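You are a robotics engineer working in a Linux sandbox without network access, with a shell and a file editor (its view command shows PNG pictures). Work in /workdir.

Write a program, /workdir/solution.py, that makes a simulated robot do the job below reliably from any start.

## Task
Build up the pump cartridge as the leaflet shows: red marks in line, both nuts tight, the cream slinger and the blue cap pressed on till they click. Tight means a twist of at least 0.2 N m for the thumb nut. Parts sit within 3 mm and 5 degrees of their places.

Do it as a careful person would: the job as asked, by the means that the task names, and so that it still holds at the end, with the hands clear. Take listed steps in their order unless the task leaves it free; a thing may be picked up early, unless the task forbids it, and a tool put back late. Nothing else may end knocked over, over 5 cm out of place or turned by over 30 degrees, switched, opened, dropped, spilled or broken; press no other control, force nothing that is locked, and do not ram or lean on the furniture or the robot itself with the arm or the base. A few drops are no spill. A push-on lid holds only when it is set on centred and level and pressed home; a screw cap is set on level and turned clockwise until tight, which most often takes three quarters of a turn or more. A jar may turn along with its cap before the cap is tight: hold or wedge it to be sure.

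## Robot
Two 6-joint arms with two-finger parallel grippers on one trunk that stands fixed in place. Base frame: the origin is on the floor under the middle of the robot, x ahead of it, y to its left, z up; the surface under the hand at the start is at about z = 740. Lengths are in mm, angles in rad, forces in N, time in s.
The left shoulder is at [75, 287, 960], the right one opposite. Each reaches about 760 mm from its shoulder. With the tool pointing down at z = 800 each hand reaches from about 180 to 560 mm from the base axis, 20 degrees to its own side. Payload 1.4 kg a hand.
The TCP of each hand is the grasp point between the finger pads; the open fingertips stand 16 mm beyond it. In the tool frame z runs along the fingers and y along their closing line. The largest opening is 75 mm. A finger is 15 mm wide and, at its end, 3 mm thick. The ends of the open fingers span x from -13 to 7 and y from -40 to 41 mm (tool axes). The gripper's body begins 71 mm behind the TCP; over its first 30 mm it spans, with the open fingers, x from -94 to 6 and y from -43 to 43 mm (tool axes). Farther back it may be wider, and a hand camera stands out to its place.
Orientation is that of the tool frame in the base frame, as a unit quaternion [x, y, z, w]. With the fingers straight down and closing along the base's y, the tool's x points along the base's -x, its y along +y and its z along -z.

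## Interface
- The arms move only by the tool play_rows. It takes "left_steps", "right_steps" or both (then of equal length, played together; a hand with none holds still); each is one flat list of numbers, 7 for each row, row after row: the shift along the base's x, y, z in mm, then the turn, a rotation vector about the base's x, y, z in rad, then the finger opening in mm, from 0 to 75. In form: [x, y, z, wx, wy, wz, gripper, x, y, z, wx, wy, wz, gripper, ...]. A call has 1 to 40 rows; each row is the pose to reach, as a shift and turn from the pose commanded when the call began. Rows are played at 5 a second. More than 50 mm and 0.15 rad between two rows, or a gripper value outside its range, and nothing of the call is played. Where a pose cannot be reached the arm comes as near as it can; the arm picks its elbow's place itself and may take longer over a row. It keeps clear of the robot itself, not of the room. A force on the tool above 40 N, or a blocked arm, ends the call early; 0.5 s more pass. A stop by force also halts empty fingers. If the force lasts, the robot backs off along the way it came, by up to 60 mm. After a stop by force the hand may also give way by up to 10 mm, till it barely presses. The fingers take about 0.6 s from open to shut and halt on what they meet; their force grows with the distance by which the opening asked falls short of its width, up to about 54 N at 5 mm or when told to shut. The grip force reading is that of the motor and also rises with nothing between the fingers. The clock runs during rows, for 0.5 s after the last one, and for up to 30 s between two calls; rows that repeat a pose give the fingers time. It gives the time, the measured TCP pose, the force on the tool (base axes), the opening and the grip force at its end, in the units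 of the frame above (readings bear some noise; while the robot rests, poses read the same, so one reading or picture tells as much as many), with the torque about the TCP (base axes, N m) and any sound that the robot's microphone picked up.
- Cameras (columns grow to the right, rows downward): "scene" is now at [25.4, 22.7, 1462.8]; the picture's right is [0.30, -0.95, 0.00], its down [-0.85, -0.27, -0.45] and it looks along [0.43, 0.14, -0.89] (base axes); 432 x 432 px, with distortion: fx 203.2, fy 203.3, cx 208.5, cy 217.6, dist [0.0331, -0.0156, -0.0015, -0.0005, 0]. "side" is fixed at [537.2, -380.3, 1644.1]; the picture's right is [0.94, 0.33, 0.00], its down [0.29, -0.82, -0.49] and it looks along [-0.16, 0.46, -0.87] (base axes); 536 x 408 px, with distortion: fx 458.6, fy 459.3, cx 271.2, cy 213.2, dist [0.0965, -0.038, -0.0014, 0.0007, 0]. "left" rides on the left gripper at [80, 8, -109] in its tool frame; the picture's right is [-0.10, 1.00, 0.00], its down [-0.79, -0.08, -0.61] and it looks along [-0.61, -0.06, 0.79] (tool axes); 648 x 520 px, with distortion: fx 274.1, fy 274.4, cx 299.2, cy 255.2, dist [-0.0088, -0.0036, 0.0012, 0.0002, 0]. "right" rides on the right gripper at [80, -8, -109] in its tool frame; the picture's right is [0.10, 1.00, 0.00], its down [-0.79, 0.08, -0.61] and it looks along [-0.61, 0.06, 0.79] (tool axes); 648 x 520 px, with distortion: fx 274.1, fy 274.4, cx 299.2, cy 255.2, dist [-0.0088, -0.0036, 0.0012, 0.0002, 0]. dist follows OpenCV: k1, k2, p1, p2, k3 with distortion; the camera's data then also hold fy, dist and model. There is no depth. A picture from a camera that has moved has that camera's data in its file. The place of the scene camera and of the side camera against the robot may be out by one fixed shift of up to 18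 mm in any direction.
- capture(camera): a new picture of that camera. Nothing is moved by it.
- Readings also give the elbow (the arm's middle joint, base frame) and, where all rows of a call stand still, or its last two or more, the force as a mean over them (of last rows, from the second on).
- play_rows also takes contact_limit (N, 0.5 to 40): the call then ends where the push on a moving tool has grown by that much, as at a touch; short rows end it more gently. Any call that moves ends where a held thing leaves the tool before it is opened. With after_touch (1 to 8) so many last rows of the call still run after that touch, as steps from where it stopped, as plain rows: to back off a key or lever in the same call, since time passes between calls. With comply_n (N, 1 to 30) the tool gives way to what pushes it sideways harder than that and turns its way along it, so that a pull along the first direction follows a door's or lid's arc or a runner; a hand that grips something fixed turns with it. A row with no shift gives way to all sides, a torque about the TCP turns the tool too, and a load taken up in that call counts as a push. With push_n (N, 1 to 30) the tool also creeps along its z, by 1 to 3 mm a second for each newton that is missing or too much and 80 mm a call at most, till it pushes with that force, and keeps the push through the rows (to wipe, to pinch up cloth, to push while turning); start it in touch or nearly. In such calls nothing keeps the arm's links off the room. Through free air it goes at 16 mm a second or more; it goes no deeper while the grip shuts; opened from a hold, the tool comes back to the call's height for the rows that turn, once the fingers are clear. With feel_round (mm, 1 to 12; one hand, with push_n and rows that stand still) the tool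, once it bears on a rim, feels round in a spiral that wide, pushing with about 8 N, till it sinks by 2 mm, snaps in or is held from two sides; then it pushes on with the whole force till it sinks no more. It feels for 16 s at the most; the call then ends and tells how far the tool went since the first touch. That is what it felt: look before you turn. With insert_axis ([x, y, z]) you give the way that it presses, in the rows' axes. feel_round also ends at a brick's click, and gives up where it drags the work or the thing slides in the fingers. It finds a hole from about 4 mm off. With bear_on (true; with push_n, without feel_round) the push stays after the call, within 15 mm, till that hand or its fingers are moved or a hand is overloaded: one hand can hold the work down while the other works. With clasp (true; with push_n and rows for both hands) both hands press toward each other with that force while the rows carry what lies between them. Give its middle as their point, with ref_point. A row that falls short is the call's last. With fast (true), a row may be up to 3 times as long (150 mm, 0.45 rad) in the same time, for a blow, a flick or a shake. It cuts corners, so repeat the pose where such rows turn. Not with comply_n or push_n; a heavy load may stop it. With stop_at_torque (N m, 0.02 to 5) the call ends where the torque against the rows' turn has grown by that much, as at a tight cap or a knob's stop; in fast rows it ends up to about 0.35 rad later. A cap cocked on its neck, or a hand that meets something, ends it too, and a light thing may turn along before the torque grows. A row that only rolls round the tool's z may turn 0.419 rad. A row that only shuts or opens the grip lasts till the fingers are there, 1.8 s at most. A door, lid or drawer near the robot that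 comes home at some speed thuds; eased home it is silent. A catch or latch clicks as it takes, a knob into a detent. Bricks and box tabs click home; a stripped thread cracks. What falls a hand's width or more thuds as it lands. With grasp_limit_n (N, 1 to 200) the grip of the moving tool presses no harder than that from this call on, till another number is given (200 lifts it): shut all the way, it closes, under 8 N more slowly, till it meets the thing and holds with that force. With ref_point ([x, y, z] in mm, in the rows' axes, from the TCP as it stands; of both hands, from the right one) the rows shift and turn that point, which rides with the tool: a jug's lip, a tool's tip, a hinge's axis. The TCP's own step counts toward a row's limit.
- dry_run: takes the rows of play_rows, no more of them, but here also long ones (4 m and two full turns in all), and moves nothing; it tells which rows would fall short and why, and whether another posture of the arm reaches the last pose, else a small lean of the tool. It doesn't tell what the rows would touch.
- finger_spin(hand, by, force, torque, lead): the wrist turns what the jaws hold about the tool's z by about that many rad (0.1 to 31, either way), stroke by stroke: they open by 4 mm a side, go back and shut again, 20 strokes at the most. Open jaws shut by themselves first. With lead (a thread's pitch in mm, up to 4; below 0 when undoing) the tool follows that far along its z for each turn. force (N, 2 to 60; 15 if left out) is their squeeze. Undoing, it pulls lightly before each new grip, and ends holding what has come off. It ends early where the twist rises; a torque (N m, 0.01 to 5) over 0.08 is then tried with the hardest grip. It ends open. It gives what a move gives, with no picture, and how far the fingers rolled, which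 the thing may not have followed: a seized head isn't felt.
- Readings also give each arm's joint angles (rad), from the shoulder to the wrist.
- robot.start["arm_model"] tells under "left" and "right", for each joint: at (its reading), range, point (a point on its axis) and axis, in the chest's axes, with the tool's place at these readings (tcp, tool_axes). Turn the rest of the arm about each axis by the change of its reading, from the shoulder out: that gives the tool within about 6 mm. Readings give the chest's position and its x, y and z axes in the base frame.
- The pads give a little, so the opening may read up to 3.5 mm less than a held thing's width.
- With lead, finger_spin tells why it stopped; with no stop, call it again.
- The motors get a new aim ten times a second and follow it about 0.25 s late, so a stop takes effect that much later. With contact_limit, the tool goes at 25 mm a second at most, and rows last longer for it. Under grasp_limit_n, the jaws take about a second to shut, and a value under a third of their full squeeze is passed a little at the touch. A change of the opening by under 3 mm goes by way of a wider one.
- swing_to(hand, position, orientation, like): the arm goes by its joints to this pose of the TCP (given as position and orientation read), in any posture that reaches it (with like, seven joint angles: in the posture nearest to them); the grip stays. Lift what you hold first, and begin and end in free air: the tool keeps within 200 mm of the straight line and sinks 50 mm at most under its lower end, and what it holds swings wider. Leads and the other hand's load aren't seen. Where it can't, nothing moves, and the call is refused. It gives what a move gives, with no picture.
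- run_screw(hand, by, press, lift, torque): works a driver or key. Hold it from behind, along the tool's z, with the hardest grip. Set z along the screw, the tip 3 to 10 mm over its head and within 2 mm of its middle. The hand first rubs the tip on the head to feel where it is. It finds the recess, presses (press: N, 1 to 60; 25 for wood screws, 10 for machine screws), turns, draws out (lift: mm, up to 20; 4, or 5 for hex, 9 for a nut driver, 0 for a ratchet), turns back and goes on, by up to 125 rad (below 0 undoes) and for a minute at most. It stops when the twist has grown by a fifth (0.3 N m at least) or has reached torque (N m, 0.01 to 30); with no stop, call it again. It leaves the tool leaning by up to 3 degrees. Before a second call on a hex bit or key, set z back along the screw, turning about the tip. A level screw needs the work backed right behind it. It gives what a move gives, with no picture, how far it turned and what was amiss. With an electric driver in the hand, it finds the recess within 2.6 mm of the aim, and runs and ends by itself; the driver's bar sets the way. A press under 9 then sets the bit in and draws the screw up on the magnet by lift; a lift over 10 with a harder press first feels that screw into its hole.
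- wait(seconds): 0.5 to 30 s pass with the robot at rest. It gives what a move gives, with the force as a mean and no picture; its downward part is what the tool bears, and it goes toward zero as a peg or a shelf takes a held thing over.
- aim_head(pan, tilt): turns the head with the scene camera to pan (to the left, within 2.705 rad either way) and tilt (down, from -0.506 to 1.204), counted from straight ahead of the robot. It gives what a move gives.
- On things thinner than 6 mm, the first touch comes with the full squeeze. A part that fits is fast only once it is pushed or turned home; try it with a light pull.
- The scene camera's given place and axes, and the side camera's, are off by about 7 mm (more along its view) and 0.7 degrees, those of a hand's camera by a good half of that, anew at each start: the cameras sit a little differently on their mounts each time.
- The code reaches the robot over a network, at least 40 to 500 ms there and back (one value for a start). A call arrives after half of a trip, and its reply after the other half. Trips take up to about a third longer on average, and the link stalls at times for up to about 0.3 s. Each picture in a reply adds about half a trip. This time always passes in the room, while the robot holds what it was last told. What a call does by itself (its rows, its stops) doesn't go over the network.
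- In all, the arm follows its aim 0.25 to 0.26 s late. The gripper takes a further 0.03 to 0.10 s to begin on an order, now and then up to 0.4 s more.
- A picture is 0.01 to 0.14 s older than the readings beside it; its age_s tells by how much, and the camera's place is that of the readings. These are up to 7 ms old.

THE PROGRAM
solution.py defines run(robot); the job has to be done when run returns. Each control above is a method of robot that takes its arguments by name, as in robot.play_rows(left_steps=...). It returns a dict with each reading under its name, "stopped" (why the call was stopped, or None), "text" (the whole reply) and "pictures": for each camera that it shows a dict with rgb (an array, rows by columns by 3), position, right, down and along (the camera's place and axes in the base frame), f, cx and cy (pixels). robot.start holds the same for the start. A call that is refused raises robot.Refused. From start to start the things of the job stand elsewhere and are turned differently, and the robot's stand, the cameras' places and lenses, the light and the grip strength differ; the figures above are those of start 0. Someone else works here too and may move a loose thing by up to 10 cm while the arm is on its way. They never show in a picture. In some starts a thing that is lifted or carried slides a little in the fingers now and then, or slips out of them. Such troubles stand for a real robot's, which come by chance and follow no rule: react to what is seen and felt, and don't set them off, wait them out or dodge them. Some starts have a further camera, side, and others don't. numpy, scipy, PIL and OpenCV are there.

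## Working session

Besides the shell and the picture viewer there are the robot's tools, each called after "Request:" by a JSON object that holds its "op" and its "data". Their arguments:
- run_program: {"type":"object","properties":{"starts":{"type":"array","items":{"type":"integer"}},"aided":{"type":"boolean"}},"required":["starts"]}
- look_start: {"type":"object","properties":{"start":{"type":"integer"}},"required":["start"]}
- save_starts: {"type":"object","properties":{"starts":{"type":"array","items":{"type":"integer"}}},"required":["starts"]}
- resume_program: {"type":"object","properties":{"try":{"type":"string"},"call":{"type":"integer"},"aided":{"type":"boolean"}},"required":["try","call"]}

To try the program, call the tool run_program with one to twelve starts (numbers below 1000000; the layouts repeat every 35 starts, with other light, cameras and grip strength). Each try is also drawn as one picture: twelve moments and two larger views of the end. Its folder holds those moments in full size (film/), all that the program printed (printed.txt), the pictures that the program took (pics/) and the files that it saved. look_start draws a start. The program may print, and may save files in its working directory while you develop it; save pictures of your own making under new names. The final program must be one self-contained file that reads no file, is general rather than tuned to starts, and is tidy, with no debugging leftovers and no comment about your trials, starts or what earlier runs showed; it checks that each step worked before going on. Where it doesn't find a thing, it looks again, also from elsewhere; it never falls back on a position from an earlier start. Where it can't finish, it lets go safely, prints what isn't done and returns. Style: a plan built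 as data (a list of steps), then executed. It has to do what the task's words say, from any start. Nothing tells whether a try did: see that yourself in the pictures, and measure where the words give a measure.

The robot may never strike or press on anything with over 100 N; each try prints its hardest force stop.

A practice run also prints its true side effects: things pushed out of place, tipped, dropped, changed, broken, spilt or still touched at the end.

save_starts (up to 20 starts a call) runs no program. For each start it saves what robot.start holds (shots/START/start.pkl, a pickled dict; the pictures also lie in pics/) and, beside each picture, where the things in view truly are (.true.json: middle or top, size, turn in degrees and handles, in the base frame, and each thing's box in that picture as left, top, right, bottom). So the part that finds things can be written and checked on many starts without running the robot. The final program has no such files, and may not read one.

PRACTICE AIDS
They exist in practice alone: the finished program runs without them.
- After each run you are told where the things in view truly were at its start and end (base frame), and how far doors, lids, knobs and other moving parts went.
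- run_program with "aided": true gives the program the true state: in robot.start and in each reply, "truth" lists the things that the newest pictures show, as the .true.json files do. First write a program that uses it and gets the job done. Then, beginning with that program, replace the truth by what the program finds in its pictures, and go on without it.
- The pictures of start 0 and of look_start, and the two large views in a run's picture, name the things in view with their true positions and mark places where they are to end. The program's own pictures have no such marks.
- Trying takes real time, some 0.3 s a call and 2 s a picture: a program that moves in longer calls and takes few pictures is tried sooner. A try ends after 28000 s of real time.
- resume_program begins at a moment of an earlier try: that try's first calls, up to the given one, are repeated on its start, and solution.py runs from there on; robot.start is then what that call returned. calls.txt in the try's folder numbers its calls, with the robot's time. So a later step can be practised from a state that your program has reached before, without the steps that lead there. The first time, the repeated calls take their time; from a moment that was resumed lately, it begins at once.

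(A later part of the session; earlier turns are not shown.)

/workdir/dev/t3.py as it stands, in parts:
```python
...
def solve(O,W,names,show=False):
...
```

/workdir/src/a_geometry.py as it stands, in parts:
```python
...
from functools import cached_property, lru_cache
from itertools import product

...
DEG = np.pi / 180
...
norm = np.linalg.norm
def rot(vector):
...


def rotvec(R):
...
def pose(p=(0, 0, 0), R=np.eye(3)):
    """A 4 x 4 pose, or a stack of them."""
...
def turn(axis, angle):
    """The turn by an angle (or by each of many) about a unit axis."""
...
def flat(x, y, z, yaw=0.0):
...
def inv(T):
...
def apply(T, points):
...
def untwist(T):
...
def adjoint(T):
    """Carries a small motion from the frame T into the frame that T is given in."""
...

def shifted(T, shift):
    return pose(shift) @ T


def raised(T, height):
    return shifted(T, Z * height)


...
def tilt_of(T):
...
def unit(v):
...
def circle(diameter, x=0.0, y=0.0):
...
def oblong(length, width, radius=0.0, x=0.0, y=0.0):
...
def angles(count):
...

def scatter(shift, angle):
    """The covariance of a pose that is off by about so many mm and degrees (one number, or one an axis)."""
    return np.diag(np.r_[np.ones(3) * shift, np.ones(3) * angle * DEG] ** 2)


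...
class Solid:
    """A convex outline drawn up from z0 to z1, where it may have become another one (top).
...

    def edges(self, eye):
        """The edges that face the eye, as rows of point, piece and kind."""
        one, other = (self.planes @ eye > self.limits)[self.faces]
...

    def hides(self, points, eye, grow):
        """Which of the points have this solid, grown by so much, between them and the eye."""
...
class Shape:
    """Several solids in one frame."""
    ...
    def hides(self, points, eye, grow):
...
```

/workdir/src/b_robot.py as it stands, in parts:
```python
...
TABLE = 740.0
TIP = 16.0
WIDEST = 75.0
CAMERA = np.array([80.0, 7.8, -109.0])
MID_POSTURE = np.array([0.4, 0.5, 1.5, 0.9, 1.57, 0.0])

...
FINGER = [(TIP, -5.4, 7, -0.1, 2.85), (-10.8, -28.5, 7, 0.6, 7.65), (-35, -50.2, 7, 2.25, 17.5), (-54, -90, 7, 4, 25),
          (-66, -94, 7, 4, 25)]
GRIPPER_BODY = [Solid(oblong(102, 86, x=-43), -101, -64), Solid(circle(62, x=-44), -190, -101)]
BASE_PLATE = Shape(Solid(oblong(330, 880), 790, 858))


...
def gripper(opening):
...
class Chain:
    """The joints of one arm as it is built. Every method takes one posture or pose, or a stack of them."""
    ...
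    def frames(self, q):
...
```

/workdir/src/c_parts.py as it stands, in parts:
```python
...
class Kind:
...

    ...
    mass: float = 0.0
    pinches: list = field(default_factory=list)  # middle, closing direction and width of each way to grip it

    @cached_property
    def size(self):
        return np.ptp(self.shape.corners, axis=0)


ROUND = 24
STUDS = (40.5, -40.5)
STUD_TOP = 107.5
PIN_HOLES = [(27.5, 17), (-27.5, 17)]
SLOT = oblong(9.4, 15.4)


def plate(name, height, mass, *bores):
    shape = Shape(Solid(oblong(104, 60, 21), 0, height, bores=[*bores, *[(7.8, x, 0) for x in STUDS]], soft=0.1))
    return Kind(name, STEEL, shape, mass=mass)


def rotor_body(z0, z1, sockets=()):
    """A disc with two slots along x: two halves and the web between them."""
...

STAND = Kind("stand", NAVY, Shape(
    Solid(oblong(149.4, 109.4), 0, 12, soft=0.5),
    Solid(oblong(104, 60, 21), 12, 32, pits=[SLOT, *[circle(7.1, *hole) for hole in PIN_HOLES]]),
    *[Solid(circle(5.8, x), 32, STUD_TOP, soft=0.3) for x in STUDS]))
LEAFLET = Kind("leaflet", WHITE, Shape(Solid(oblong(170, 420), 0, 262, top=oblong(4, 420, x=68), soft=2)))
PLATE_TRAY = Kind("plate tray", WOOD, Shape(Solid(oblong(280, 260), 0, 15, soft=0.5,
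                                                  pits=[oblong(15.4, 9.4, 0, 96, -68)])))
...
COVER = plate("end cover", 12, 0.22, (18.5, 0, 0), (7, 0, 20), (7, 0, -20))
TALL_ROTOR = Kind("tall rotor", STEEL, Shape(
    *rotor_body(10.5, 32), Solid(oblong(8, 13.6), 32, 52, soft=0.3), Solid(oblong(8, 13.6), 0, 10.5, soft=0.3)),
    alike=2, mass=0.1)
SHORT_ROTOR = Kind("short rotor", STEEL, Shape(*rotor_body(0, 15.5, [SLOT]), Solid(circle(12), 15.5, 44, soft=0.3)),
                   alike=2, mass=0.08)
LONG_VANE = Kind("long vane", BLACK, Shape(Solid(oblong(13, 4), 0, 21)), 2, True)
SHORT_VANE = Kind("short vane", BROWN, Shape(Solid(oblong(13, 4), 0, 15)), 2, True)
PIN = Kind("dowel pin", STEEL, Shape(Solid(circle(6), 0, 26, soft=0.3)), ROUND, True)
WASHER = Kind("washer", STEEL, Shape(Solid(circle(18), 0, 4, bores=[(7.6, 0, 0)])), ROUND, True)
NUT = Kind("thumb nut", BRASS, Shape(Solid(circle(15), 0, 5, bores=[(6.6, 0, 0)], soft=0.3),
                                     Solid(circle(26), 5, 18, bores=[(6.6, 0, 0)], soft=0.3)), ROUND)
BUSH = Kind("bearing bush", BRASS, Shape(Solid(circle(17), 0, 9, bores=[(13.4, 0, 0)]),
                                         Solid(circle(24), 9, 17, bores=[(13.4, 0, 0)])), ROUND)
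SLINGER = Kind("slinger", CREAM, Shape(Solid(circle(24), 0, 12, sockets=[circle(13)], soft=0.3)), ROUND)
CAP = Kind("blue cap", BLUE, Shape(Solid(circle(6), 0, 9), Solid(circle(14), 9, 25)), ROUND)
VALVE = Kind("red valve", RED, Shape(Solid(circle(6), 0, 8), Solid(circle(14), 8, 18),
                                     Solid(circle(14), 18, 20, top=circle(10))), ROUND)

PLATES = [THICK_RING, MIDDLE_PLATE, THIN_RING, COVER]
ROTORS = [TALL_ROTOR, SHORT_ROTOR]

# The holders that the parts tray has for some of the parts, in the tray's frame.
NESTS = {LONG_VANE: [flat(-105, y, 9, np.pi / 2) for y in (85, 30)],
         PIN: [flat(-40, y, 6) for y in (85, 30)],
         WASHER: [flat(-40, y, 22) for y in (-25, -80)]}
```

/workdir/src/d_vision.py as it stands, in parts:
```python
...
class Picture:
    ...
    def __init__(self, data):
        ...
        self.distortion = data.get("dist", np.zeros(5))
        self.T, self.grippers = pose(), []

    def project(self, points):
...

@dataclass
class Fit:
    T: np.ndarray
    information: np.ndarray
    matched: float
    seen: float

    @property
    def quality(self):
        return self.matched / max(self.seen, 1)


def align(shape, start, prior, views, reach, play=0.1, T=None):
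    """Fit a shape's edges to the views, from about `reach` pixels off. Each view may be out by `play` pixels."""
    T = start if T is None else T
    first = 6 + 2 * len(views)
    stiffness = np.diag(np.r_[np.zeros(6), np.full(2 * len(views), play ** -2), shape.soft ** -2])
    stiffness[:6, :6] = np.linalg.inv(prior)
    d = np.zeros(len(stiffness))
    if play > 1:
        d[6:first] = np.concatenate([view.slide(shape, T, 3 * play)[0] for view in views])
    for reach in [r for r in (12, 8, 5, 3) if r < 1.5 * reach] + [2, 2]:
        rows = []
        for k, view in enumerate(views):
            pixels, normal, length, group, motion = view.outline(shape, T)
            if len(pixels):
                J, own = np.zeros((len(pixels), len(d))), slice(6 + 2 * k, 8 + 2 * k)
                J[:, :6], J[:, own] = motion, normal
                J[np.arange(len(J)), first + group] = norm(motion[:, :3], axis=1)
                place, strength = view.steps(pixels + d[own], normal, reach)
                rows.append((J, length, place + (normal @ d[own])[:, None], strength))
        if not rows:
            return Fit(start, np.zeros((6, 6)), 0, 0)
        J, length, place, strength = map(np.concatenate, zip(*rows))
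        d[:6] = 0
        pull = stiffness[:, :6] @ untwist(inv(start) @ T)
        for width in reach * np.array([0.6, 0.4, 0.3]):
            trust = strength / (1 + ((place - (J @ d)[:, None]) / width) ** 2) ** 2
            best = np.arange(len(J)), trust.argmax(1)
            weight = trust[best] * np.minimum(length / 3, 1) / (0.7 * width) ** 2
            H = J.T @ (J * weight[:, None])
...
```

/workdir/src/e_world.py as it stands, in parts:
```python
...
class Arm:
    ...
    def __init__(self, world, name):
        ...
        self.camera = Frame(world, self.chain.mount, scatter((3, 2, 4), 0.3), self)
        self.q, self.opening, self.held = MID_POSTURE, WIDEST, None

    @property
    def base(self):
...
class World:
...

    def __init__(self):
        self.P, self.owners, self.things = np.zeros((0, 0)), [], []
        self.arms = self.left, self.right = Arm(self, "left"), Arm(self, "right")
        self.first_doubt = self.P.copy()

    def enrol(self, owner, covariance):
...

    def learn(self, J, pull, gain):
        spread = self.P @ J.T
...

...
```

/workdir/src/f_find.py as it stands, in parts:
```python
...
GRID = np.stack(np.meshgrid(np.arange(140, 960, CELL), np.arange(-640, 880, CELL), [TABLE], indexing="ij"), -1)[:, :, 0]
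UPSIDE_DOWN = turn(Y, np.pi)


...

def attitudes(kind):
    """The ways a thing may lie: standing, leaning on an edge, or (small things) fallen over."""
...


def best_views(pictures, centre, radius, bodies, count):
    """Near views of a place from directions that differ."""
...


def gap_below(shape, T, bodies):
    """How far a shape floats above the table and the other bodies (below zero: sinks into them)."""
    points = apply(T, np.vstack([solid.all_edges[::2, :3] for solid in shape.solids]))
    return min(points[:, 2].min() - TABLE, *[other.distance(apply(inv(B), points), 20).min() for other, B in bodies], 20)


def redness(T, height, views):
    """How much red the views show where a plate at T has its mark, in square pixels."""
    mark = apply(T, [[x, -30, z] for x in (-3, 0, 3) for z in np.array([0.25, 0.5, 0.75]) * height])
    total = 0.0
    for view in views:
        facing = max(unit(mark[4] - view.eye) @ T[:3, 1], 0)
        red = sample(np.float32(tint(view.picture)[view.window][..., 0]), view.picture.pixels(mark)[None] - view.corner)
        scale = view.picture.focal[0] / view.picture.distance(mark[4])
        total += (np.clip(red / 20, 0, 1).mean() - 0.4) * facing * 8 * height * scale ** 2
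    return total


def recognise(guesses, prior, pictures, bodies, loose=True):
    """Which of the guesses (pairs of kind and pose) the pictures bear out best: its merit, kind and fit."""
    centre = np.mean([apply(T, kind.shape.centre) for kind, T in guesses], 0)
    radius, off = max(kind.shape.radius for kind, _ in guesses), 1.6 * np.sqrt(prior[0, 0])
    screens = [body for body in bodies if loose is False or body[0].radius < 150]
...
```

View /workdir/v/a.png

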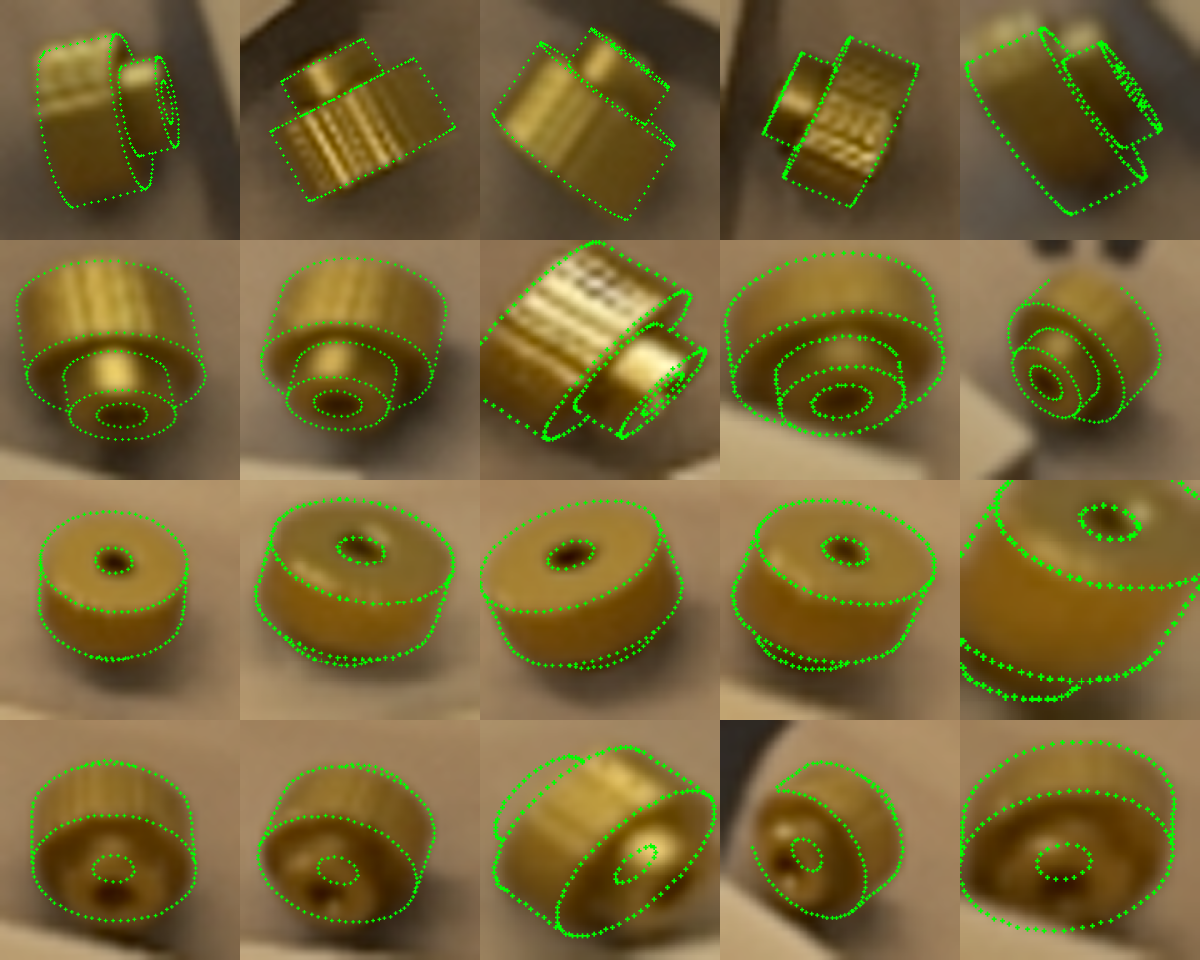

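```bash
cd /workdir; python - <<'E'
p='src/a_geometry.py';s=open(p).read()
s=s.replace('''    def edges(self, eye):
        """The edges seen from the eye, as rows''','''    @cached_property
    def cloud(self):
        """Points along all edges, a few mm apart."""
        points = np.vstack([self.corners, *[solid.all_edges[:, :3] for solid in self.solids]])
        return points[np.unique(np.round(points / (1 + self.radius / 30)), axis=0, return_index=True)[1]]

    @cached_property
    def hull(self):
        """One plain solid round the whole."""
        if len(self.corners) == 8:
            return self.solids[0]
        size = np.ptp(self.corners, axis=0)
        return Solid(oblong(*size[:2], 0, *self.centre[:2]), *(self.centre[2] + size[2] * np.array([-0.5, 0.5])))

    def edges(self, eye):
        """The edges seen from the eye, as rows''')
s=s.replace('''def shifted(T, shift):''','''def between(A, B, shares):
    """Poses on the straight way from A to B."""
    d = np.outer(shares, untwist(inv(A) @ B))
    return A @ pose(d[:, :3], rot(d[:, 3:]))


def shifted(T, shift):''')
s=s.replace("    return shifted(T, Z * height)\n","    return shifted(T, np.multiply.outer(height, Z))\n")
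s=s.replace("from itertools import product","from itertools import islice, pairwise, product")
s=s.replace('''def scatter(shift, angle):
    """The covariance of a pose that is off by about so many mm and degrees (one number, or one an axis)."""
    return np.diag(np.r_[np.ones(3) * shift, np.ones(3) * angle * DEG] ** 2)''','''def scatter(shift, angle, axes=np.eye(4)):
    """The covariance of a pose that is off by about so many mm and degrees along and about the given axes."""
    spread = adjoint(axes) * np.r_[np.ones(3) * shift, np.ones(3) * angle * DEG]
    return spread @ spread.T''')
open(p,'w').write(s)

p='src/c_parts.py';s=open(p).read()
s=s.replace('''    pinches: list = field(default_factory=list)  # middle, closing direction and width of each way to grip it

    @cached_property
    def size(self):
        return np.ptp(self.shape.corners, axis=0)
''','''    pinches: list = field(default_factory=list)

    @cached_property
    def size(self):
        return np.ptp(self.shape.corners, axis=0)

    @cached_property
    def end_for_end(self):
        return pose(self.shape.centre) @ turn(Y, np.pi) @ pose(-self.shape.centre)

    @cached_property
    def symmetries(self):
        turns = turn(Z, angles(self.alike))
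        return np.concatenate([turns, turns @ self.end_for_end]) if self.reversible else turns


def pinch(across, width, z, x=0.0, y=0.0, cost=0.0):
    """A way to grip: the closing direction, the width there, the point between the pads, and how poor a way it is."""
    return across, width, np.array([x, y, z], float), cost
''')
s=s.replace('''    return Kind(name, STEEL, shape, mass=mass)
''','''    pinches = [pinch(Y, 60, z, x, cost=abs(x) / 15 + max(z / height - 0.55, 0)) for x in (0, 24, -24) for z in (5.5, 8.5)]
    if bores[0][0] > 40:
        pinches += [pinch(X, 31.5, height - 5, x, cost=2) for x in (36.2, -36.2)]
    return Kind(name, STEEL, shape, mass=mass, pinches=pinches)


def vane(name, colour, height):
    pinches = [pinch(Y, 4, height - 2.5, x, cost=abs(x) / 15) for x in (0, 3, -3)]
    pinches += [pinch(Y, 4, height - 1, cost=0.4), pinch(X, 13, height - 2.5, cost=0.4), pinch(X, 13, height - 1, cost=0.8)]
    return Kind(name, colour, Shape(Solid(oblong(13, 4), 0, height)), 2, True, 0.002, pinches)
''')
a=s.index('STAND = Kind');b=s.index('LEAFLET = Kind')
s=s[:a]+'''STAND = Kind("stand", NAVY, Shape(
    Solid(oblong(149.4, 109.4), 0, 12, soft=0.5),
    Solid(oblong(104, 60, 21), 12, 32, pits=[SLOT, *[circle(7.1, *hole) for hole in PIN_HOLES]]),
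    *[Solid(circle(5.8, x), 32, STUD_TOP, soft=0.3) for x in STUDS]),
    pinches=[pinch(Y, 60, 21, x) for x in (0, 24, -24)])
'''+s[b:]
a=s.index('TALL_ROTOR = Kind');b=s.index('PLATES = [')
s=s[:a]+'''TALL_ROTOR = Kind(
    "tall rotor", STEEL,
    Shape(*rotor_body(10.5, 32), Solid(oblong(8, 13.6), 32, 52, soft=0.3), Solid(oblong(8, 13.6), 0, 10.5, soft=0.3)),
    alike=2, mass=0.1, pinches=[pinch(X, 8, 42), pinch(Y, 14, 42), *body_pinches(18, 26)])
SHORT_ROTOR = Kind(
    "short rotor", STEEL, Shape(*rotor_body(0, 15.5, [SLOT]), Solid(circle(12), 15.5, 44, soft=0.3)),
    alike=2, mass=0.08, pinches=[*[pinch(rot(a * Z) @ X, 12, 31) for a in angles(12)[:6]], *body_pinches(8)])
LONG_VANE = vane("long vane", BLACK, 21)
SHORT_VANE = vane("short vane", BROWN, 15)
PIN = Kind("dowel pin", STEEL, Shape(Solid(circle(6), 0, 26, soft=0.3)), ROUND, True, 0.005,
           [pinch(Y, 6, 20), pinch(Y, 6, 22.5, cost=0.3)])
WASHER = Kind("washer", STEEL, Shape(Solid(circle(18), 0, 4, bores=[(7.6, 0, 0)])), ROUND, True, 0.005,
              [pinch(Y, 18, 2), pinch(Y, 18, 4.3, cost=0.5), pinch(Z, 4, 2, 8, cost=1)])
NUT = Kind("thumb nut", BRASS, Shape(Solid(circle(15), 0, 6, bores=[(6.8, 0, 0)], soft=0.3),
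                                     Solid(circle(25.8), 6, 17.5, bores=[(6.6, 0, 0)], soft=0.3)),
           ROUND, mass=0.04, pinches=[pinch(Y, 26, 11), pinch(Y, 26, 14, cost=0.4), pinch(Y, 15, 0.5, cost=0.8),
                                      pinch(Z, 18, 9, 5, cost=1)])
BUSH = Kind("bearing bush", BRASS, Shape(Solid(circle(17), 0, 9, bores=[(13.4, 0, 0)]),
                                         Solid(circle(24), 9, 17, bores=[(13.4, 0, 0)])),
            ROUND, mass=0.03, pinches=[pinch(Y, 24, 14.5), pinch(Y, 24, 16, cost=0.3), pinch(Y, 17, 3, cost=0.8)])
SLINGER = Kind("slinger", CREAM, Shape(Solid(circle(24), 0, 12, sockets=[circle(13)], soft=0.3)),
               ROUND, mass=0.005, pinches=[pinch(Y, 24, 7), pinch(Y, 24, 9, cost=0.3), pinch(Y, 24, 3, cost=0.3)])
CAP = Kind("blue cap", BLUE, Shape(Solid(circle(6), 0, 9), Solid(circle(14), 9, 25)),
           ROUND, mass=0.003, pinches=[pinch(Y, 14, 19), pinch(Y, 14, 22.5, cost=0.3), pinch(Y, 6, 3, cost=0.6)])
VALVE = Kind("red valve", RED, Shape(Solid(circle(6), 0, 8), Solid(circle(14), 8, 18),
                                     Solid(circle(14), 18, 20, top=circle(10))),
             ROUND, mass=0.003, pinches=[pinch(Y, 14, 14), pinch(Y, 14, 16.5, cost=0.3), pinch(Y, 6, 2, cost=0.6)])

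'''+s[b:]
s=s.replace('''STAND = Kind(''','''def body_pinches(*heights):
    return [pinch(rot(a * DEG * Z) @ Y, 42, z, cost=0.7) for a in (-60, -30, 0, 30, 60) for z in heights]


STAND = Kind(''')
open(p,'w').write(s)

p='src/f_find.py';s=open(p).read()
s=s.replace("UPSIDE_DOWN = turn(Y, np.pi)\n","")
a=s.index('def attitudes');b=s.index('def best_views')
s=s[:a]+'''def attitudes(kind, upright):
    """The ways a thing may stand, or else lean on an edge or lie fallen over."""
    if kind.size[0] > 100:
        tilts, spins = [(16, 8)], angles(2)
    else:
        tilts = [(30, 10), (60, 12), (90, 20)] + [(120, 16), (150, 8), (180, 1)] * (not kind.reversible)
        spins = [0] if kind.alike == ROUND else angles(16)[:8:1 if upright else 2]
    return [turn(Z, way) @ turn(Y, tilt * DEG) @ turn(Z, spin - way * (tilt < 45))
            for tilt, count in ([(0, 1)] if upright else tilts) for way in angles(count) for spin in spins]


'''+s[b:]
a=s.index('def gap_below');b=s.index('def redness')
s=s[:a]+'''def gap_below(shape, T, bodies):
    """How far a shape floats above the table and the other bodies (below zero: sinks into them)."""
    points = apply(T, shape.cloud)
    return min(points[:, 2].min() - TABLE, *[other.distance(apply(inv(B), points), 20).min() for other, B in bodies], 20)


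def floor_under(points, bodies):
    """The height of the table, or of the highest level body, under each point."""
    floor = np.full(len(points), TABLE)
    for shape, T in bodies:
        local = apply(inv(T), points)
        for solid in shape.solids * int(tilt_of(T) < 0.1):
            local[:, 2] = solid.centre[2]
            floor = np.maximum(floor, np.where(solid.distance(local) < 0, T[2, 3] + solid.z1, 0))
    return floor


def near(bodies, centre, radius):
    return [(shape, T) for shape, T in bodies if norm(apply(T, shape.centre) - centre) < radius + shape.radius]


'''+s[b:]
a=s.index('def recognise')
s=s[:a]+'''@dataclass
class Finding:
    merit: float = -1.0
    kind: Kind = None
    T: np.ndarray = None


def recognise(guesses, prior, pictures, bodies, loose=True):
    """Which of the guesses (pairs of kind and pose) the pictures bear out best."""
    centre = np.mean([apply(T, kind.shape.centre) for kind, T in guesses], 0)
    radius, off = max(kind.shape.radius for kind, _ in guesses), 1.6 * np.sqrt(prior[0, 0])
    known = [body for body in bodies if body[0] not in (PLATE_TRAY.shape, PARTS_TRAY.shape)]
    views = best_views(pictures, centre, 1.1 * radius + off + 4, known if loose else bodies, 4)
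    if not views:
        return Finding()
    reach = [off * view.picture.focal[0] / view.picture.distance(centre) for view in views]
    coloured = [likeness(tint(view.picture)[view.window], guesses[0][0].colour)
                * (1 - widened(view.picture.cover(known * loose + view.picture.grippers, view.corner, view.size), 2))
                for view in views]

    def explained(shape, T):
        inside = sum((widened(view.picture.cover([(shape, T)], view.corner, view.size), 1) * colour).sum()
                     for view, colour in zip(views, coloured))
        return (inside + 1) / (sum(colour.sum() for colour in coloured) + 3)

    def rough(kind, T):
        shifts, agreed, seen = zip(*[view.slide(kind.shape, T, far) for view, far in zip(views[:2], reach)])
        moved = nudged(kind.shape, T, prior, views[:2], shifts)
        return sum(agreed) / (sum(seen) + 10) + 0.3 * explained(kind.shape, moved), T, moved

    findings = []
    for kind in dict.fromkeys(kind for kind, _ in guesses):
        for _, T, moved in sorted((rough(*guess) for guess in guesses if guess[0] is kind), key=lambda r: -r[0])[:6]:
            fit = align(kind.shape, T, prior, views, 3 + radius / 25, 1.5, moved)
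            merit = fit.matched / (fit.seen + 10)
            if loose and radius < 80:
                merit += 0.3 * (explained(kind.shape, fit.T) - 1)
                merit -= 0.03 * max(abs(gap_below(kind.shape, fit.T, near(bodies, centre, radius))) - 3, 0)
            if kind in PLATES:
                merit += 0.03 * np.tanh(redness(fit.T, kind.size[2], views) / 10)
            findings.append(Finding(merit, kind, fit.T))
    return max(findings, key=lambda finding: finding.merit)


def identify(kinds, spot, pictures, bodies, off=6.0):
    """Which of some kinds of one colour lies at about this spot, and how."""
    def resting(kind, attitude):
        T = spot @ attitude @ pose(-kind.shape.centre)
        corners = apply(T, kind.shape.corners)
        floor = floor_under(corners, supports)
        levels = np.unique(np.r_[floor, floor_under(apply(spot, np.c_[circle(12), np.zeros(20)]), supports)].round())
        return [raised(T, (np.minimum(floor, level) - corners[:, 2]).max()) for level in levels]

    def best(upright, lean):
        guesses = [(kind, T) for kind in kinds for attitude in attitudes(kind, upright) for T in resting(kind, attitude)]
        prior = scatter((off, off, 1 if upright else off), (lean, lean, 12), pose(kinds[0].shape.centre))
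        return recognise(guesses, prior, pictures, bodies)

    small = kinds[0].size[0] < 120
    supports = near(bodies, spot[:3, 3], 60) * int(small)
    standing = best(True, 0.7)
    standing.merit += 0.06
    if standing.merit > 0.55 or not small:
        return standing
    return max(standing, best(False, 12), key=lambda finding: finding.merit)
'''
open(p,'w').write(s)

p='src/e_world.py';s=open(p).read()
s=s.replace('''        self.q, self.opening, self.held = MID_POSTURE, WIDEST, None
''','''        self.q, self.opening, self.held = MID_POSTURE, WIDEST, None
        self.force, self.torque = np.zeros(3), np.zeros(3)
''')
s=s.replace('''        self.first_doubt = self.P.copy()
''','''        self.wall = flat(0, -425, 0)
''')
s=s.replace('''    def learn(self, J, pull, gain):''','''    def obstacles(self, *without):
        """The room, and all things that no hand holds."""
        return self.bodies(self.left.held, self.right.held, *without) + [(WALL, self.wall), (BASE_PLATE, pose())]

    def learn(self, J, pull, gain):''')
open(p,'w').write(s)
p='src/b_robot.py';s=open(p).read()
s=s.replace("BASE_PLATE = Shape(Solid(oblong(330, 880), 790, 858))\n","BASE_PLATE = Shape(Solid(oblong(336, 886), 790, 860))\nWALL = Shape(Solid(oblong(2400, 400, y=-200), 700, 1700))\n")
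s=s.replace("TIP = 16.0\n","TIP = 16.0\nPAD = np.array([0.8, 0, TIP - 4])\nDOWN = turn(Y, np.pi)\n")
open(p,'w').write(s)
E
cat > src/g_clear.py <<'E'


# ---------------------------------------------------------------- keeping clear

RANDOM = np.random.default_rng(0)
CUTS = np.array(FINGER)[::-1].T

# Balls as x, y, z, radius, and the share of the opening by which they move along y.
HAND_CORNERS = np.array([(*corner, -1 if corner[2] == TIP else 1, side / 2) for side in (1, -1)
                         for solid in finger(side, 0) for corner in solid.high]
                        + [(*corner, 3, 0) for corner in GRIPPER_BODY[0].corners]
                        + [(80, 0, -109, 27, 0), (-44, 0, -130, 45, 0)])
HAND_BALLS = np.array([(x, side * y, z, radius, side * share) for side in (1, -1) for x, y, z, radius, share in (
    (-2, 1.5, 8, 11, 0.5), (-9, 4, -11, 21, 0.5), (-22, 9, -37, 31, 0.5), (-60, 12, -58, 32, 0.5),
    (-18, 16, -80, 38, 0), (-68, 16, -80, 38, 0))] + [(80, 0, -109, 32, 0), (38, 0, -118, 28, 0), (-44, 0, -128, 44, 0)])
COLUMNS = np.array([(60, y, z, 62) for y in (300, -300) for z in (880, 950)] + [(0, 0, z, 55) for z in range(900, 1500, 80)])


def spread(balls, opening):
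    """The middles of the balls for an opening, or for each of many."""
    return balls[:, :3] + np.multiply.outer(np.multiply.outer(opening, balls[:, 4]), Y)


def box_distance(*outside):
    outside = np.stack(np.broadcast_arrays(*outside))
    return np.sqrt((np.maximum(outside, 0) ** 2).sum(0)) + np.minimum(outside.max(0), 0)


def hand_distance(points, shut, wide):
    """How far points in the tool's frame are from a hand whose fingers move between two openings."""
    x, y, z = points[..., 0], np.abs(points[..., 1]), points[..., 2]
    back, inside, outside = (np.interp(z, CUTS[0], CUTS[k]) for k in (1, 3, 4))
    fingers = box_distance(np.maximum(0.76 * (back - x), x - 7),
                           np.maximum(shut / 2 + inside - y, y - wide / 2 - outside), np.maximum(z - TIP, -70 - z))
    return np.minimum(fingers, np.maximum.reduce([np.abs(x + 43) - 54, y - 46, np.abs(z + 127) - 66]))


def hand_gap(tools, shut, wide, bodies, most=5.0):
    """The least gap, counted up to `most`, between the hand at each of the poses and the table or the bodies."""
    shut, wide = (np.broadcast_to(opening, len(tools)) for opening in (shut, wide))
    corners = apply(tools, spread(HAND_CORNERS, wide))
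    gap = (corners[..., 2] - TABLE - HAND_CORNERS[:, 3]).min(1, initial=most)
    for shape, T in bodies:
        balls = apply(inv(T) @ tools, spread(HAND_BALLS, wide))
        rough = shape.hull.distance(balls.reshape(-1, 3)).reshape(balls.shape[:2]) - HAND_BALLS[:, 3]
        close = np.flatnonzero((rough.min(1) < most + 8) & (gap > 0))
        for some in np.split(close, range(100, len(close), 100)) if len(close) else ():
            faces = shape.distance(apply(inv(T), corners[some]), 50) - HAND_CORNERS[:, 3]
            edges = hand_distance(apply(inv(tools[some]) @ T, shape.cloud), shut[some, None], wide[some, None])
            gap[some] = np.minimum.reduce([gap[some], faces.min(1), edges.min(1)])
    return gap


def link_balls(arm, q):
    """Balls round the upper arm (three), the forearm (three) and the wrist (two), for each posture."""
    p = np.moveaxis(arm.chain.frames(q)[1], -2, 0)
    middles = [p[k] + share * (p[k + 1] - p[k]) for k, share in
               ((1, 0.35), (1, 0.68), (1, 1), (2, 0.25), (2, 0.5), (2, 0.75), (3, 0), (3, 1))]
    return np.stack(middles, -2), np.array([45, 45, 65, 70, 62, 55, 58, 58])


def hand_balls(arm, q, opening):
    balls = HAND_BALLS
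    if arm.held:
        size, centre = arm.held.kind.size, arm.held.shape.centre
        counts = np.ceil(size / 27).astype(int)
        middles = centre + ((np.array(list(np.ndindex(*counts))) + 0.5) / counts - 0.5) * size
        balls = np.r_[balls, [(*middle, norm(size / counts) / 2, 0) for middle in apply(arm.held.local, middles)]]
    return apply(arm.forward(q), spread(balls, opening)), balls[:, 3]


def ball_gap(one, other):
    """The least gap between two sets of balls, for each posture."""
    gaps = norm(one[0][..., :, None, :] - other[0][..., None, :, :], axis=-1) - one[1][:, None] - other[1]
    return gaps.min((-1, -2))


def body_gap(balls, bodies):
    """The least gap between balls and the table or the hulls of bodies, for each posture."""
    points = balls[0].reshape(-1, 3)
    distance = np.min([points[:, 2] - TABLE] + [shape.hull.distance(apply(inv(T), points)) for shape, T in bodies], 0)
    return (distance.reshape(balls[0].shape[:-1]) - balls[1]).min(-1)


def arm_gap(arm, q, opening):
    """How far the arm's links keep from the room, and its hand from the robot's trunk and its own arm."""
    links, sizes = link_balls(arm, q)
    tools = arm.chain.forward(q)
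    hand = apply(tools, spread(HAND_CORNERS, opening)), HAND_CORNERS[:, 3]
    return np.minimum.reduce([
        body_gap((links[..., 1:, :], sizes[1:]), arm.world.obstacles()),
        body_gap((hand[0] + 50 * Z, hand[1] + 5), [(BASE_PLATE, flat(0, 0, 50))]),
        ball_gap(hand, (COLUMNS[:, :3], COLUMNS[:, 3] + 8)),
        ball_gap((links[..., 3:, :], sizes[3:]), (COLUMNS[:, :3], COLUMNS[:, 3])),
        ball_gap(hand, (links[..., :5, :], sizes[:5])),
        ball_gap((links, sizes), (COLUMNS[4:, :3], COLUMNS[4:, 3]))])


def mutual_gap(arm, q, other, p, hands=True):
    """How far one arm at q keeps from the other at p; the hands may be left to a finer test."""
    links, far_links = link_balls(arm, q), link_balls(other, p)
    hand, far_hand = hand_balls(arm, q, arm.opening), hand_balls(other, p, other.opening)
    gaps = [ball_gap(links, far_links) - 35, ball_gap(links, far_hand) - 20, ball_gap(hand, far_links) - 20]
    return np.minimum.reduce(gaps + [ball_gap(hand, far_hand)] * hands)


def free_gap(arm, q, opening):
    """How much air there is round the whole arm and what it holds."""
    other = arm.world.other(arm)
    return np.minimum.reduce([arm_gap(arm, q, opening) + 12, mutual_gap(arm, q, other, other.q),
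                              body_gap(hand_balls(arm, q, opening), arm.world.obstacles())])


def rest_posture(arm):
    return arm.chain.inverse(flat(300, arm.chain.side * 285, 960) @ DOWN)


def route(arm, start, goal, opening):
    """Postures that lead from one posture to another through free air, or None."""
    def ways_out(q):
        T = arm.forward(q)
        inward = unit((arm.chain.points[0] - T[:3, 3]) * (1, 1, 0))
        outs = arm.inverse(np.array([raised(T, 50), shifted(T, 110 * Z + 30 * inward), T @ pose(-70 * Z),
                                     shifted(T, 110 * Z + 50 * X), shifted(T, 50 * Z + 110 * inward)]))
        return [q, *outs[arm.chain.room(outs) > 0]]

    @lru_cache(None)
    def is_free(a, b):
        q = np.linspace(nodes[a], nodes[b], 3 + int(14 * norm(nodes[a] - nodes[b])))
        wanted = np.minimum.reduce([least - 3 + 30 * norm(q - end, axis=1) for end, least in ends] + [np.full(len(q), 22)])
        return bool(np.all(free_gap(arm, q, opening) > wanted))

    ends = [(q, free_gap(arm, q, opening)) for q in (start, goal)]
    first, last, rest = ways_out(start), ways_out(goal), rest_posture(arm)
    halfway = (start + goal) / 2
    shares = RANDOM.uniform(0, 1, (14, 6)) ** (2, 0.4, 0.4, 1, 1, 2)
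    nodes = np.vstack([first, last, rest, halfway + shares * (rest - (0, 0.1, 0.2, 0.2, 0, 0) - halfway)])
    end = len(first)
    paths = [list(dict.fromkeys([0, a, *middle, b, end])) for a in range(end) for b in range(end, end + len(last))
             for middle in [(), *[(k,) for k in range(end + len(last), len(nodes))]]]
    lengths = cdist(nodes, nodes)
    for path in sorted(paths, key=lambda path: sum(0.2 + lengths[step] for step in pairwise(path))):
        if all(is_free(*step) for step in pairwise(path)):
            return nodes[path]
    return None


def viewpoints(arm, points, elevation, taken=(), shun=()):
    """Postures from which the arm's camera has a near and open view of some points, the best first.

    The view should rise at about `elevation` degrees and differ from the eyes taken so far; the arm keeps clear of
    the other one in each of the postures to shun.
    """
    world, count, target = arm.world, 2500, np.mean(points, 0)
    other = world.other(arm)
    yaw, pitch, roll, ahead, aside = RANDOM.uniform((-150, -55, -45, 0, -24), (150, 100, 45, 24, 24), (count, 5)).T * DEG
    distance = 140 + 260 * RANDOM.uniform(0, 1, count) ** 2
    rays = unit(np.c_[-np.tan(ahead), np.tan(aside), np.ones(count)])
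    turns = turn(Z, yaw) @ turn(Y, -pitch) @ turn(X, roll) @ DOWN
    q = arm.inverse(pose(target) @ turns @ pose(-arm.chain.mount[:3, 3] - distance[:, None] * rays))
    back = -(turns[:, :3, :3] @ rays[..., None])[..., 0]
    cost = distance / 70 + 2 * np.abs(np.arcsin(back[:, 2]) - elevation * DEG) + 0.3 * norm(q - arm.q, axis=1)
    for eye in taken:
        cost += 3 * np.maximum(back @ unit(eye - target) - 0.3, 0)
    some = np.flatnonzero(arm.chain.room(q) > 0.08)
    some = some[np.argsort(cost[some])][:400]
    some = some[free_gap(arm, q[some], arm.opening) > 18]
    for posture in shun:
        some = some[mutual_gap(arm, q[some], other, posture) > 18]
    some = some[:30]
    screens = [other.body] + [body for body in near(world.bodies(other.held), target, 80) if body[0].radius > 50]
    for k in some:
        eye = target + distance[k] * back[k]
        hidden = [shape.hides(apply(inv(T), points), apply(inv(T), eye), -1) for shape, T in screens]
        cost[k] += 4 * np.any(hidden, axis=0).mean()
    return q[some[np.argsort(cost[some])]]
E
cat > src/h_hands.py <<'E'


# ---------------------------------------------------------------- moving the arms

STIFFNESS = np.array([80.0, 80, 80, 12, 10, 10])  # N m for each rad that a joint is held off its aim
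FRICTION = np.array([4, 9, -13, 9, 5, 6]) * 1e-3  # how far an aim may lead its joint before that moves
SHAKE = np.r_[np.linspace(3, 0.3, 14) * (-1) ** np.arange(14), 0, 0]


class Trouble(Exception):
    """Something did not go as planned."""


class Hand(Arm):
    """An arm that can be moved. `goal` is the posture it was last sent to."""

    def __init__(self, world, name):
        super().__init__(world, name)
        self.goal, self.command, self.asked = self.q, pose(), WIDEST
        self.bias, self.push = np.zeros(6), np.zeros(6)

    def read(self, reply):
        """Take in a reply. The tool's pose is given more finely than the joints, so it sharpens them."""
        q = np.delete(reply[self.name + "_joint angles"], 2)
        T = self.chain.forward(q)
        R = Rotation.from_quat(reply[self.name + "_orientation"]).as_matrix()
        weights = np.repeat([1 / 0.08, 1 / 0.0008], 3)
        rest = np.r_[reply[self.name + "_position"] - T[:3, 3], rotvec(R @ T[:3, :3].T)] * weights
        J = self.chain.jacobian(q) * weights[:, None]
        self.moved(q + np.linalg.solve(J.T @ J + np.eye(6) / 0.0005 ** 2, J.T @ rest), reply[self.name + "_opening"])
        self.force, self.torque = (np.array(reply[self.name + key]) for key in ("_force", "_wrist_torque"))

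    def stay(self):
        """Take the pose that the arm has come to as the commanded one."""
        self.goal, self.command, self.push = self.q, self.chain.forward(self.q), np.zeros(6)

    def aim(self, q):
        """What the soft joints must be told so that they come to q, bear their load and push as wanted."""
        load = self.chain.weight(q, self.held.kind.mass if self.held else 0) - self.chain.weight(q, 0)
        push = (self.push * np.repeat([1e-3, 1], 3)) @ self.chain.jacobian(q)
        return np.clip(q + self.bias + (push - load) / STIFFNESS, *(Chain.RANGE + (0.01, -0.01)).T)

    def play(self, postures, opening=None):
        """Go through the postures, one row each (more where a step is long). Gives the text of the replies."""
        postures = np.array(postures)
        if np.isnan(postures).any():
            raise Trouble(f"the {self.name} arm does not reach that far")
        self.asked = self.asked if opening is None else float(np.clip(opening, 0, WIDEST))
        poses = []
        for A, B in pairwise([self.command, *self.chain.forward(self.aim(postures))]):
            d = untwist(inv(A) @ B)
            count = 1 + int(max(norm(d[:3]) / 48, norm(d[3:]) / 0.146))
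            poses += list(between(A, B, np.arange(1, count + 1) / count))
        text = ""
        for first in range(0, len(poses), 40):
            some, C = poses[first:first + 40], self.command
            rows = [(*(T[:3, 3] - C[:3, 3]), *rotvec(T[:3, :3] @ C[:3, :3].T), self.asked) for T in some]
            reply = self.world.robot.play_rows(**{self.name + "_steps": np.ravel(rows).tolist()})
            for arm in self.world.arms:
                arm.read(reply)
            self.command, text = some[-1], text + reply["text"]
            if reply["stopped"] or "out of reach" in reply["text"]:
                for arm in self.world.arms if reply["stopped"] else [self]:
                    arm.stay()
                raise Trouble(reply["stopped"] or f"the {self.name} arm fell short")
        self.goal = postures[-1]
        return text

    def paced(self, waypoints, pace):
        """Rows along a path of postures, at most `pace` mm apart, easing in and out."""
        dense = np.vstack([np.linspace(a, b, 16) for a, b in pairwise(waypoints)])
        T = self.chain.forward(dense)
        steps = np.maximum(norm(np.diff(T[:, :3, 3], axis=0), axis=1) / pace,
                           norm(rotvec((inv(T[:-1]) @ T[1:])[:, :3, :3]), axis=1) / 0.14)
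        way = np.r_[0, np.cumsum(steps + 1e-9)]
        k = np.arange(int(way[-1]) + 3)
        ease = np.cumsum(np.minimum.reduce([(k + 1) / 2, (len(k) - k) / 3, np.ones(len(k))]))
        return np.transpose([np.interp(ease / ease[-1] * way[-1], way, joint) for joint in dense.T])

    def straight(self, *poses, pace=25.0):
        """Rows that take the tool along straight lines through the poses."""
        corners = [self.forward(self.goal), *poses]
        q = self.inverse(np.concatenate([between(A, B, np.linspace(0, 1, 7)) for A, B in pairwise(corners)]))
        if self.chain.room(q).min() < -0.02:
            raise Trouble(f"the {self.name} arm cannot go straight there")
        return self.paced(q, pace)

    def line(self, *poses, pace=25.0, opening=None):
        return self.play(self.straight(*poses, pace=pace), opening)

    def settle(self, rows=(), opening=None):
        """Play rows in free air, then shake the joints free of their friction and note where they come to rest."""
        end = rows[-1] if len(rows) else self.goal
        self.play([*rows, *(end + np.outer(SHAKE, FRICTION))], opening)
        off = end - self.q
        self.bias = self.bias + np.clip(off - 0.5 * np.clip(off, -0.001, 0.001), -0.015, 0.015)
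        return norm(self.forward(end)[:3, 3] - self.T[:3, 3])

    def way_to(self, q, opening=None):
        """Rows through free air to a posture. The other arm makes way if it has to."""
        other = self.world.other(self)
        opening = max(self.opening, opening or 0)
        path = route(self, self.goal, q, opening) if mutual_gap(self, q, other, other.q, not other.held) > 0 else None
        if path is None and not other.held and norm(other.goal - rest_posture(other)) > 0.1:
            other.withdraw()
            path = route(self, self.goal, q, opening)
        if path is None:
            raise Trouble(f"the {self.name} arm has no free way")
        return self.paced(path, 36 if self.held else 46)

    def travel(self, q, opening=None):
        self.play([*self.way_to(q, opening), q], opening)

    def withdraw(self):
        """Go to the posture of rest."""
        path = route(self, self.goal, rest_posture(self), self.opening)
        if path is None:
            raise Trouble(f"the {self.name} arm is hemmed in")
        self.play(self.paced(path, 46))

    def grip(self, opening):
        """Move the fingers alone, and give them time."""
        self.play([self.goal] * 4, opening)

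    def look(self):
        picture = Picture(self.world.robot.capture(camera=self.name)["pictures"][self.name])
        picture.arm, picture.postures = self, [(arm.q, arm.opening) for arm in self.world.arms]
        self.world.place(picture, self)
        return picture

    def look_at(self, points, elevation, taken=(), shun=()):
        """Go where the camera sees the points, and take a picture; None where there is no such place."""
        for q in viewpoints(self, points, elevation, taken, shun)[:4]:
            path = route(self, self.goal, q, self.opening)
            if path is not None:
                self.play([*self.paced(path, 46), q, q])
                return self.look()
        return None
E
cat > src/i_grips.py <<'E'


# ---------------------------------------------------------------- choosing grips

STANDOFF = 45.0
LEAST_GAP = 1.0


@dataclass
class Grips:
    """Ways to hold a thing: the tool's poses in the thing's frame, with the width, the opening and the cost of each."""

    G: np.ndarray
    width: np.ndarray
    opening: np.ndarray
    cost: np.ndarray

    def __getitem__(self, k):
        return Grips(self.G[k], self.width[k], self.opening[k], self.cost[k])

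    def best(self, count=1):
        order = np.argsort(self.cost)[:count]
        return self[order[np.isfinite(self.cost[order])]]

    def turned(self, kind):
        """The same grips on each side of the thing that is alike."""
        count = len(kind.symmetries)
        return Grips((kind.symmetries[:, None] @ self.G).reshape(-1, 4, 4),
                     *(np.tile(values, count) for values in (self.width, self.opening, self.cost)))

    def __len__(self):
        return len(self.cost)


@lru_cache(None)
def grips_of(kind):
    found = []
    for across, width, middle, cost in kind.pinches:
        along = X if across[2] else -Z
        square = pose(middle, np.c_[np.cross(across, along), across, along])
        G = (square @ turn(Z, angles(2))[:, None] @ turn(Y, angles(48)) @ pose(-PAD)).reshape(-1, 4, 4)
        fits = hand_distance(apply(inv(G), kind.shape.cloud), width, width + 6).min(1) > -0.5
        found += [(grip, width, width, cost) for grip in G[fits]]
    return Grips(*(np.array(column, float) for column in zip(*found))).turned(kind)


def posture_cost(arm, poses, opening):
    """How awkward it is for the arm to go through each set of poses (endless where it can't)."""
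    cost = np.zeros(len(opening))
    for T in poses:
        some = np.flatnonzero(np.isfinite(cost))
        q = arm.inverse(T[some])
        room = arm.chain.room(q)
        able = room > 0.03
        cost[some[~able]] = np.inf
        some, gap = some[able], arm_gap(arm, q[able], opening[some[able]])
        awkward = 3 * np.maximum(0.25 - room[able], 0) + np.where(gap > 0, np.maximum(10 - gap, 0) / 20, np.inf)
        cost[some] = np.maximum(cost[some], awkward)
    return cost


def gap_cost(gap):
    return np.where(gap > LEAST_GAP, 0.1 * np.maximum(4.5 - gap, 0) ** 2, np.inf)


def picking(arm, thing):
    """The grips of a thing that lies about, at what they cost this arm."""
    grips, bodies = grips_of(thing.kind), arm.world.obstacles(thing)
    tools = thing.T @ grips.G
    back, opening = tools @ pose(-STANDOFF * Z), np.minimum(grips.width + 16, WIDEST)
    lean = np.pi - tilt_of(tools)
    cost = grips.cost + np.where(lean < 1.3, 0.3 * lean, np.inf)
    some = np.flatnonzero(np.isfinite(cost))
    cost[some] += posture_cost(arm, [tools[some], back[some], raised(tools[some], 30)], opening[some])
    some = np.flatnonzero(np.isfinite(cost))
    some = some[hand_gap(back[some], opening[some], opening[some], bodies) > 4]
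    gap = np.zeros(len(cost))
    gap[some] = hand_gap(tools[some], grips.width[some], opening[some], bodies)
    tight = some[gap[some] < LEAST_GAP]
    opening[tight], cost[tight] = grips.width[tight] + 7, cost[tight] + 0.6
    gap[tight] = hand_gap(tools[tight], grips.width[tight], opening[tight], bodies)
    return Grips(grips.G, grips.width, opening, cost + gap_cost(gap))


def placing(arm, grips, thing, seat, lowest, highest, lean_cost=1.0):
    """The grips at what they cost this arm for lowering a thing from one height over its seat to another."""
    tools, opening = seat @ grips.G, np.minimum(grips.width + 5, WIDEST)
    lean = np.pi - tilt_of(tools)
    cost = grips.cost + np.where(lean < 1.6, lean_cost * lean * (1 + lean), np.inf)
    some = np.flatnonzero(np.isfinite(cost))
    cost[some] += posture_cost(arm, [raised(tools[some], h) for h in (lowest, highest)], opening[some])
    gap, bodies = np.where(np.isfinite(cost), 5.0, 0), arm.world.obstacles(thing)
    for height in lowest + np.array([0, 7, 15, 28, 45]):
        some = np.flatnonzero(gap > LEAST_GAP)
        gap[some] = np.minimum(gap[some], hand_gap(raised(tools[some], height), grips.width[some], opening[some], bodies))
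    return Grips(grips.G, grips.width, opening, cost + gap_cost(gap))


def on_any_side(grips, kind):
    """The cost of each grip when the thing may be put down with any of its like sides forward."""
    count = len(kind.symmetries)
    return np.tile(grips.cost.reshape(count, -1).min(0), count)


@dataclass
class Meeting:
    """Where one hand passes a thing to the other: the giver's posture and the taker's grip."""

    cost: float
    q: np.ndarray = None
    grip: Grips = None


def meeting(giver, held, wanted):
    """The best way to pass a thing from the giver's grip into one of the wanted grips of the other hand."""
    taker, count = giver.world.other(giver), 2500
    tools, opening = inv(held.G) @ wanted.G, np.minimum(wanted.width + 12, WIDEST)
    bulk = HAND_BALLS[HAND_BALLS[:, 2] < -30]
    own = spread(bulk, held.width + 12), bulk[:, 3]
    some = np.flatnonzero(np.isfinite(wanted.cost))
    some = some[ball_gap((apply(tools[some], spread(bulk, opening[some])), bulk[:, 3]), own) > 5]
    some = some[np.argsort(wanted.cost[some] + tools[some, 2, 2])][:400]
    fingers = [(gripper(round(width)), pose()) for width in (held.width, min(held.width + 8, WIDEST))]
    gap = np.minimum.reduce([hand_gap(pose(ahead * Z) @ tools[some] @ pose(-back * Z), wanted.width[some], opening[some],
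                                      fingers, floor=-np.inf) for ahead, back in ((0, 0), (10, 0), (0, 10))])
    cost = wanted.cost[some] + 2 * gap_cost(gap - 0.5)
    keep = np.argsort(cost)[:min(60, np.isfinite(cost).sum())]
    if len(keep) == 0:
        return Meeting(np.inf)
    pick = RANDOM.choice(keep, count)
    some, cost = some[pick], cost[pick]
    side = giver.chain.side
    yaw, pitch, spin = RANDOM.uniform((-110, -10, -180), (10, 100, 180), (count, 3)).T * DEG
    place = RANDOM.uniform((330, -110, 830), (480, 110, 990), (count, 3))
    T = pose(place) @ turn(Z, side * yaw) @ turn(Y, -pitch) @ DOWN @ turn(Z, spin)
    pairs = [(T, T @ tools[some]), (T @ pose(-STANDOFF * Z), T @ tools[some] @ pose(-STANDOFF * Z))]
    cost = cost + (place[:, 2] - 830) / 150
    for one, other in pairs:
        able = np.flatnonzero(np.isfinite(cost))
        q, p = giver.inverse(one[able]), taker.inverse(other[able])
        room = np.minimum(giver.chain.room(q), taker.chain.room(p))
        cost[able] += np.where(room > 0.06, 2 * np.maximum(0.3 - room, 0), np.inf)
        able, q, p = able[room > 0.06], q[room > 0.06], p[room > 0.06]
        gaps = [mutual_gap(giver, q, taker, p, False)]
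        for arm, posture in ((giver, q), (taker, p)):
            gaps += [arm_gap(arm, posture, 40), body_gap(hand_balls(arm, posture, 40), arm.world.obstacles()) - 25]
        cost[able[np.minimum.reduce(gaps) < 5]] = np.inf
    k = cost.argmin()
    grip = Grips(wanted.G[some[k]], wanted.width[some[k]], opening[some[k]], cost[k])
    return Meeting(cost[k], giver.inverse(T[k]), grip)
E
python - <<'E'
p='/workdir/src/g_clear.py';s=open(p).read()
s=s.replace("def hand_gap(tools, shut, wide, bodies, most=5.0):","def hand_gap(tools, shut, wide, bodies, most=5.0, floor=TABLE):").replace("gap = (corners[..., 2] - TABLE - HAND_CORNERS","gap = (corners[..., 2] - floor - HAND_CORNERS")
open(p,'w').write(s)
p='/workdir/src/e_world.py';s=open(p).read()
s=s.replace('''    def __init__(self):
        self.P, self.owners, self.things = np.zeros((0, 0)), [], []
        self.arms = self.left, self.right = Arm(self, "left"), Arm(self, "right")
''','''    def __init__(self, robot):
        self.robot, self.P, self.owners, self.things = robot, np.zeros((0, 0)), [], []
        self.arms = self.left, self.right = Hand(self, "left"), Hand(self, "right")
''')
open(p,'w').write(s)
p='/workdir/src/d_vision.py';s=open(p).read()
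s=s.replace("        self.T, self.grippers = pose(), []\n","        self.T, self.grippers, self.arm, self.postures = pose(), [], None, []\n")
open(p,'w').write(s)
E
```

```text
(no output)
```

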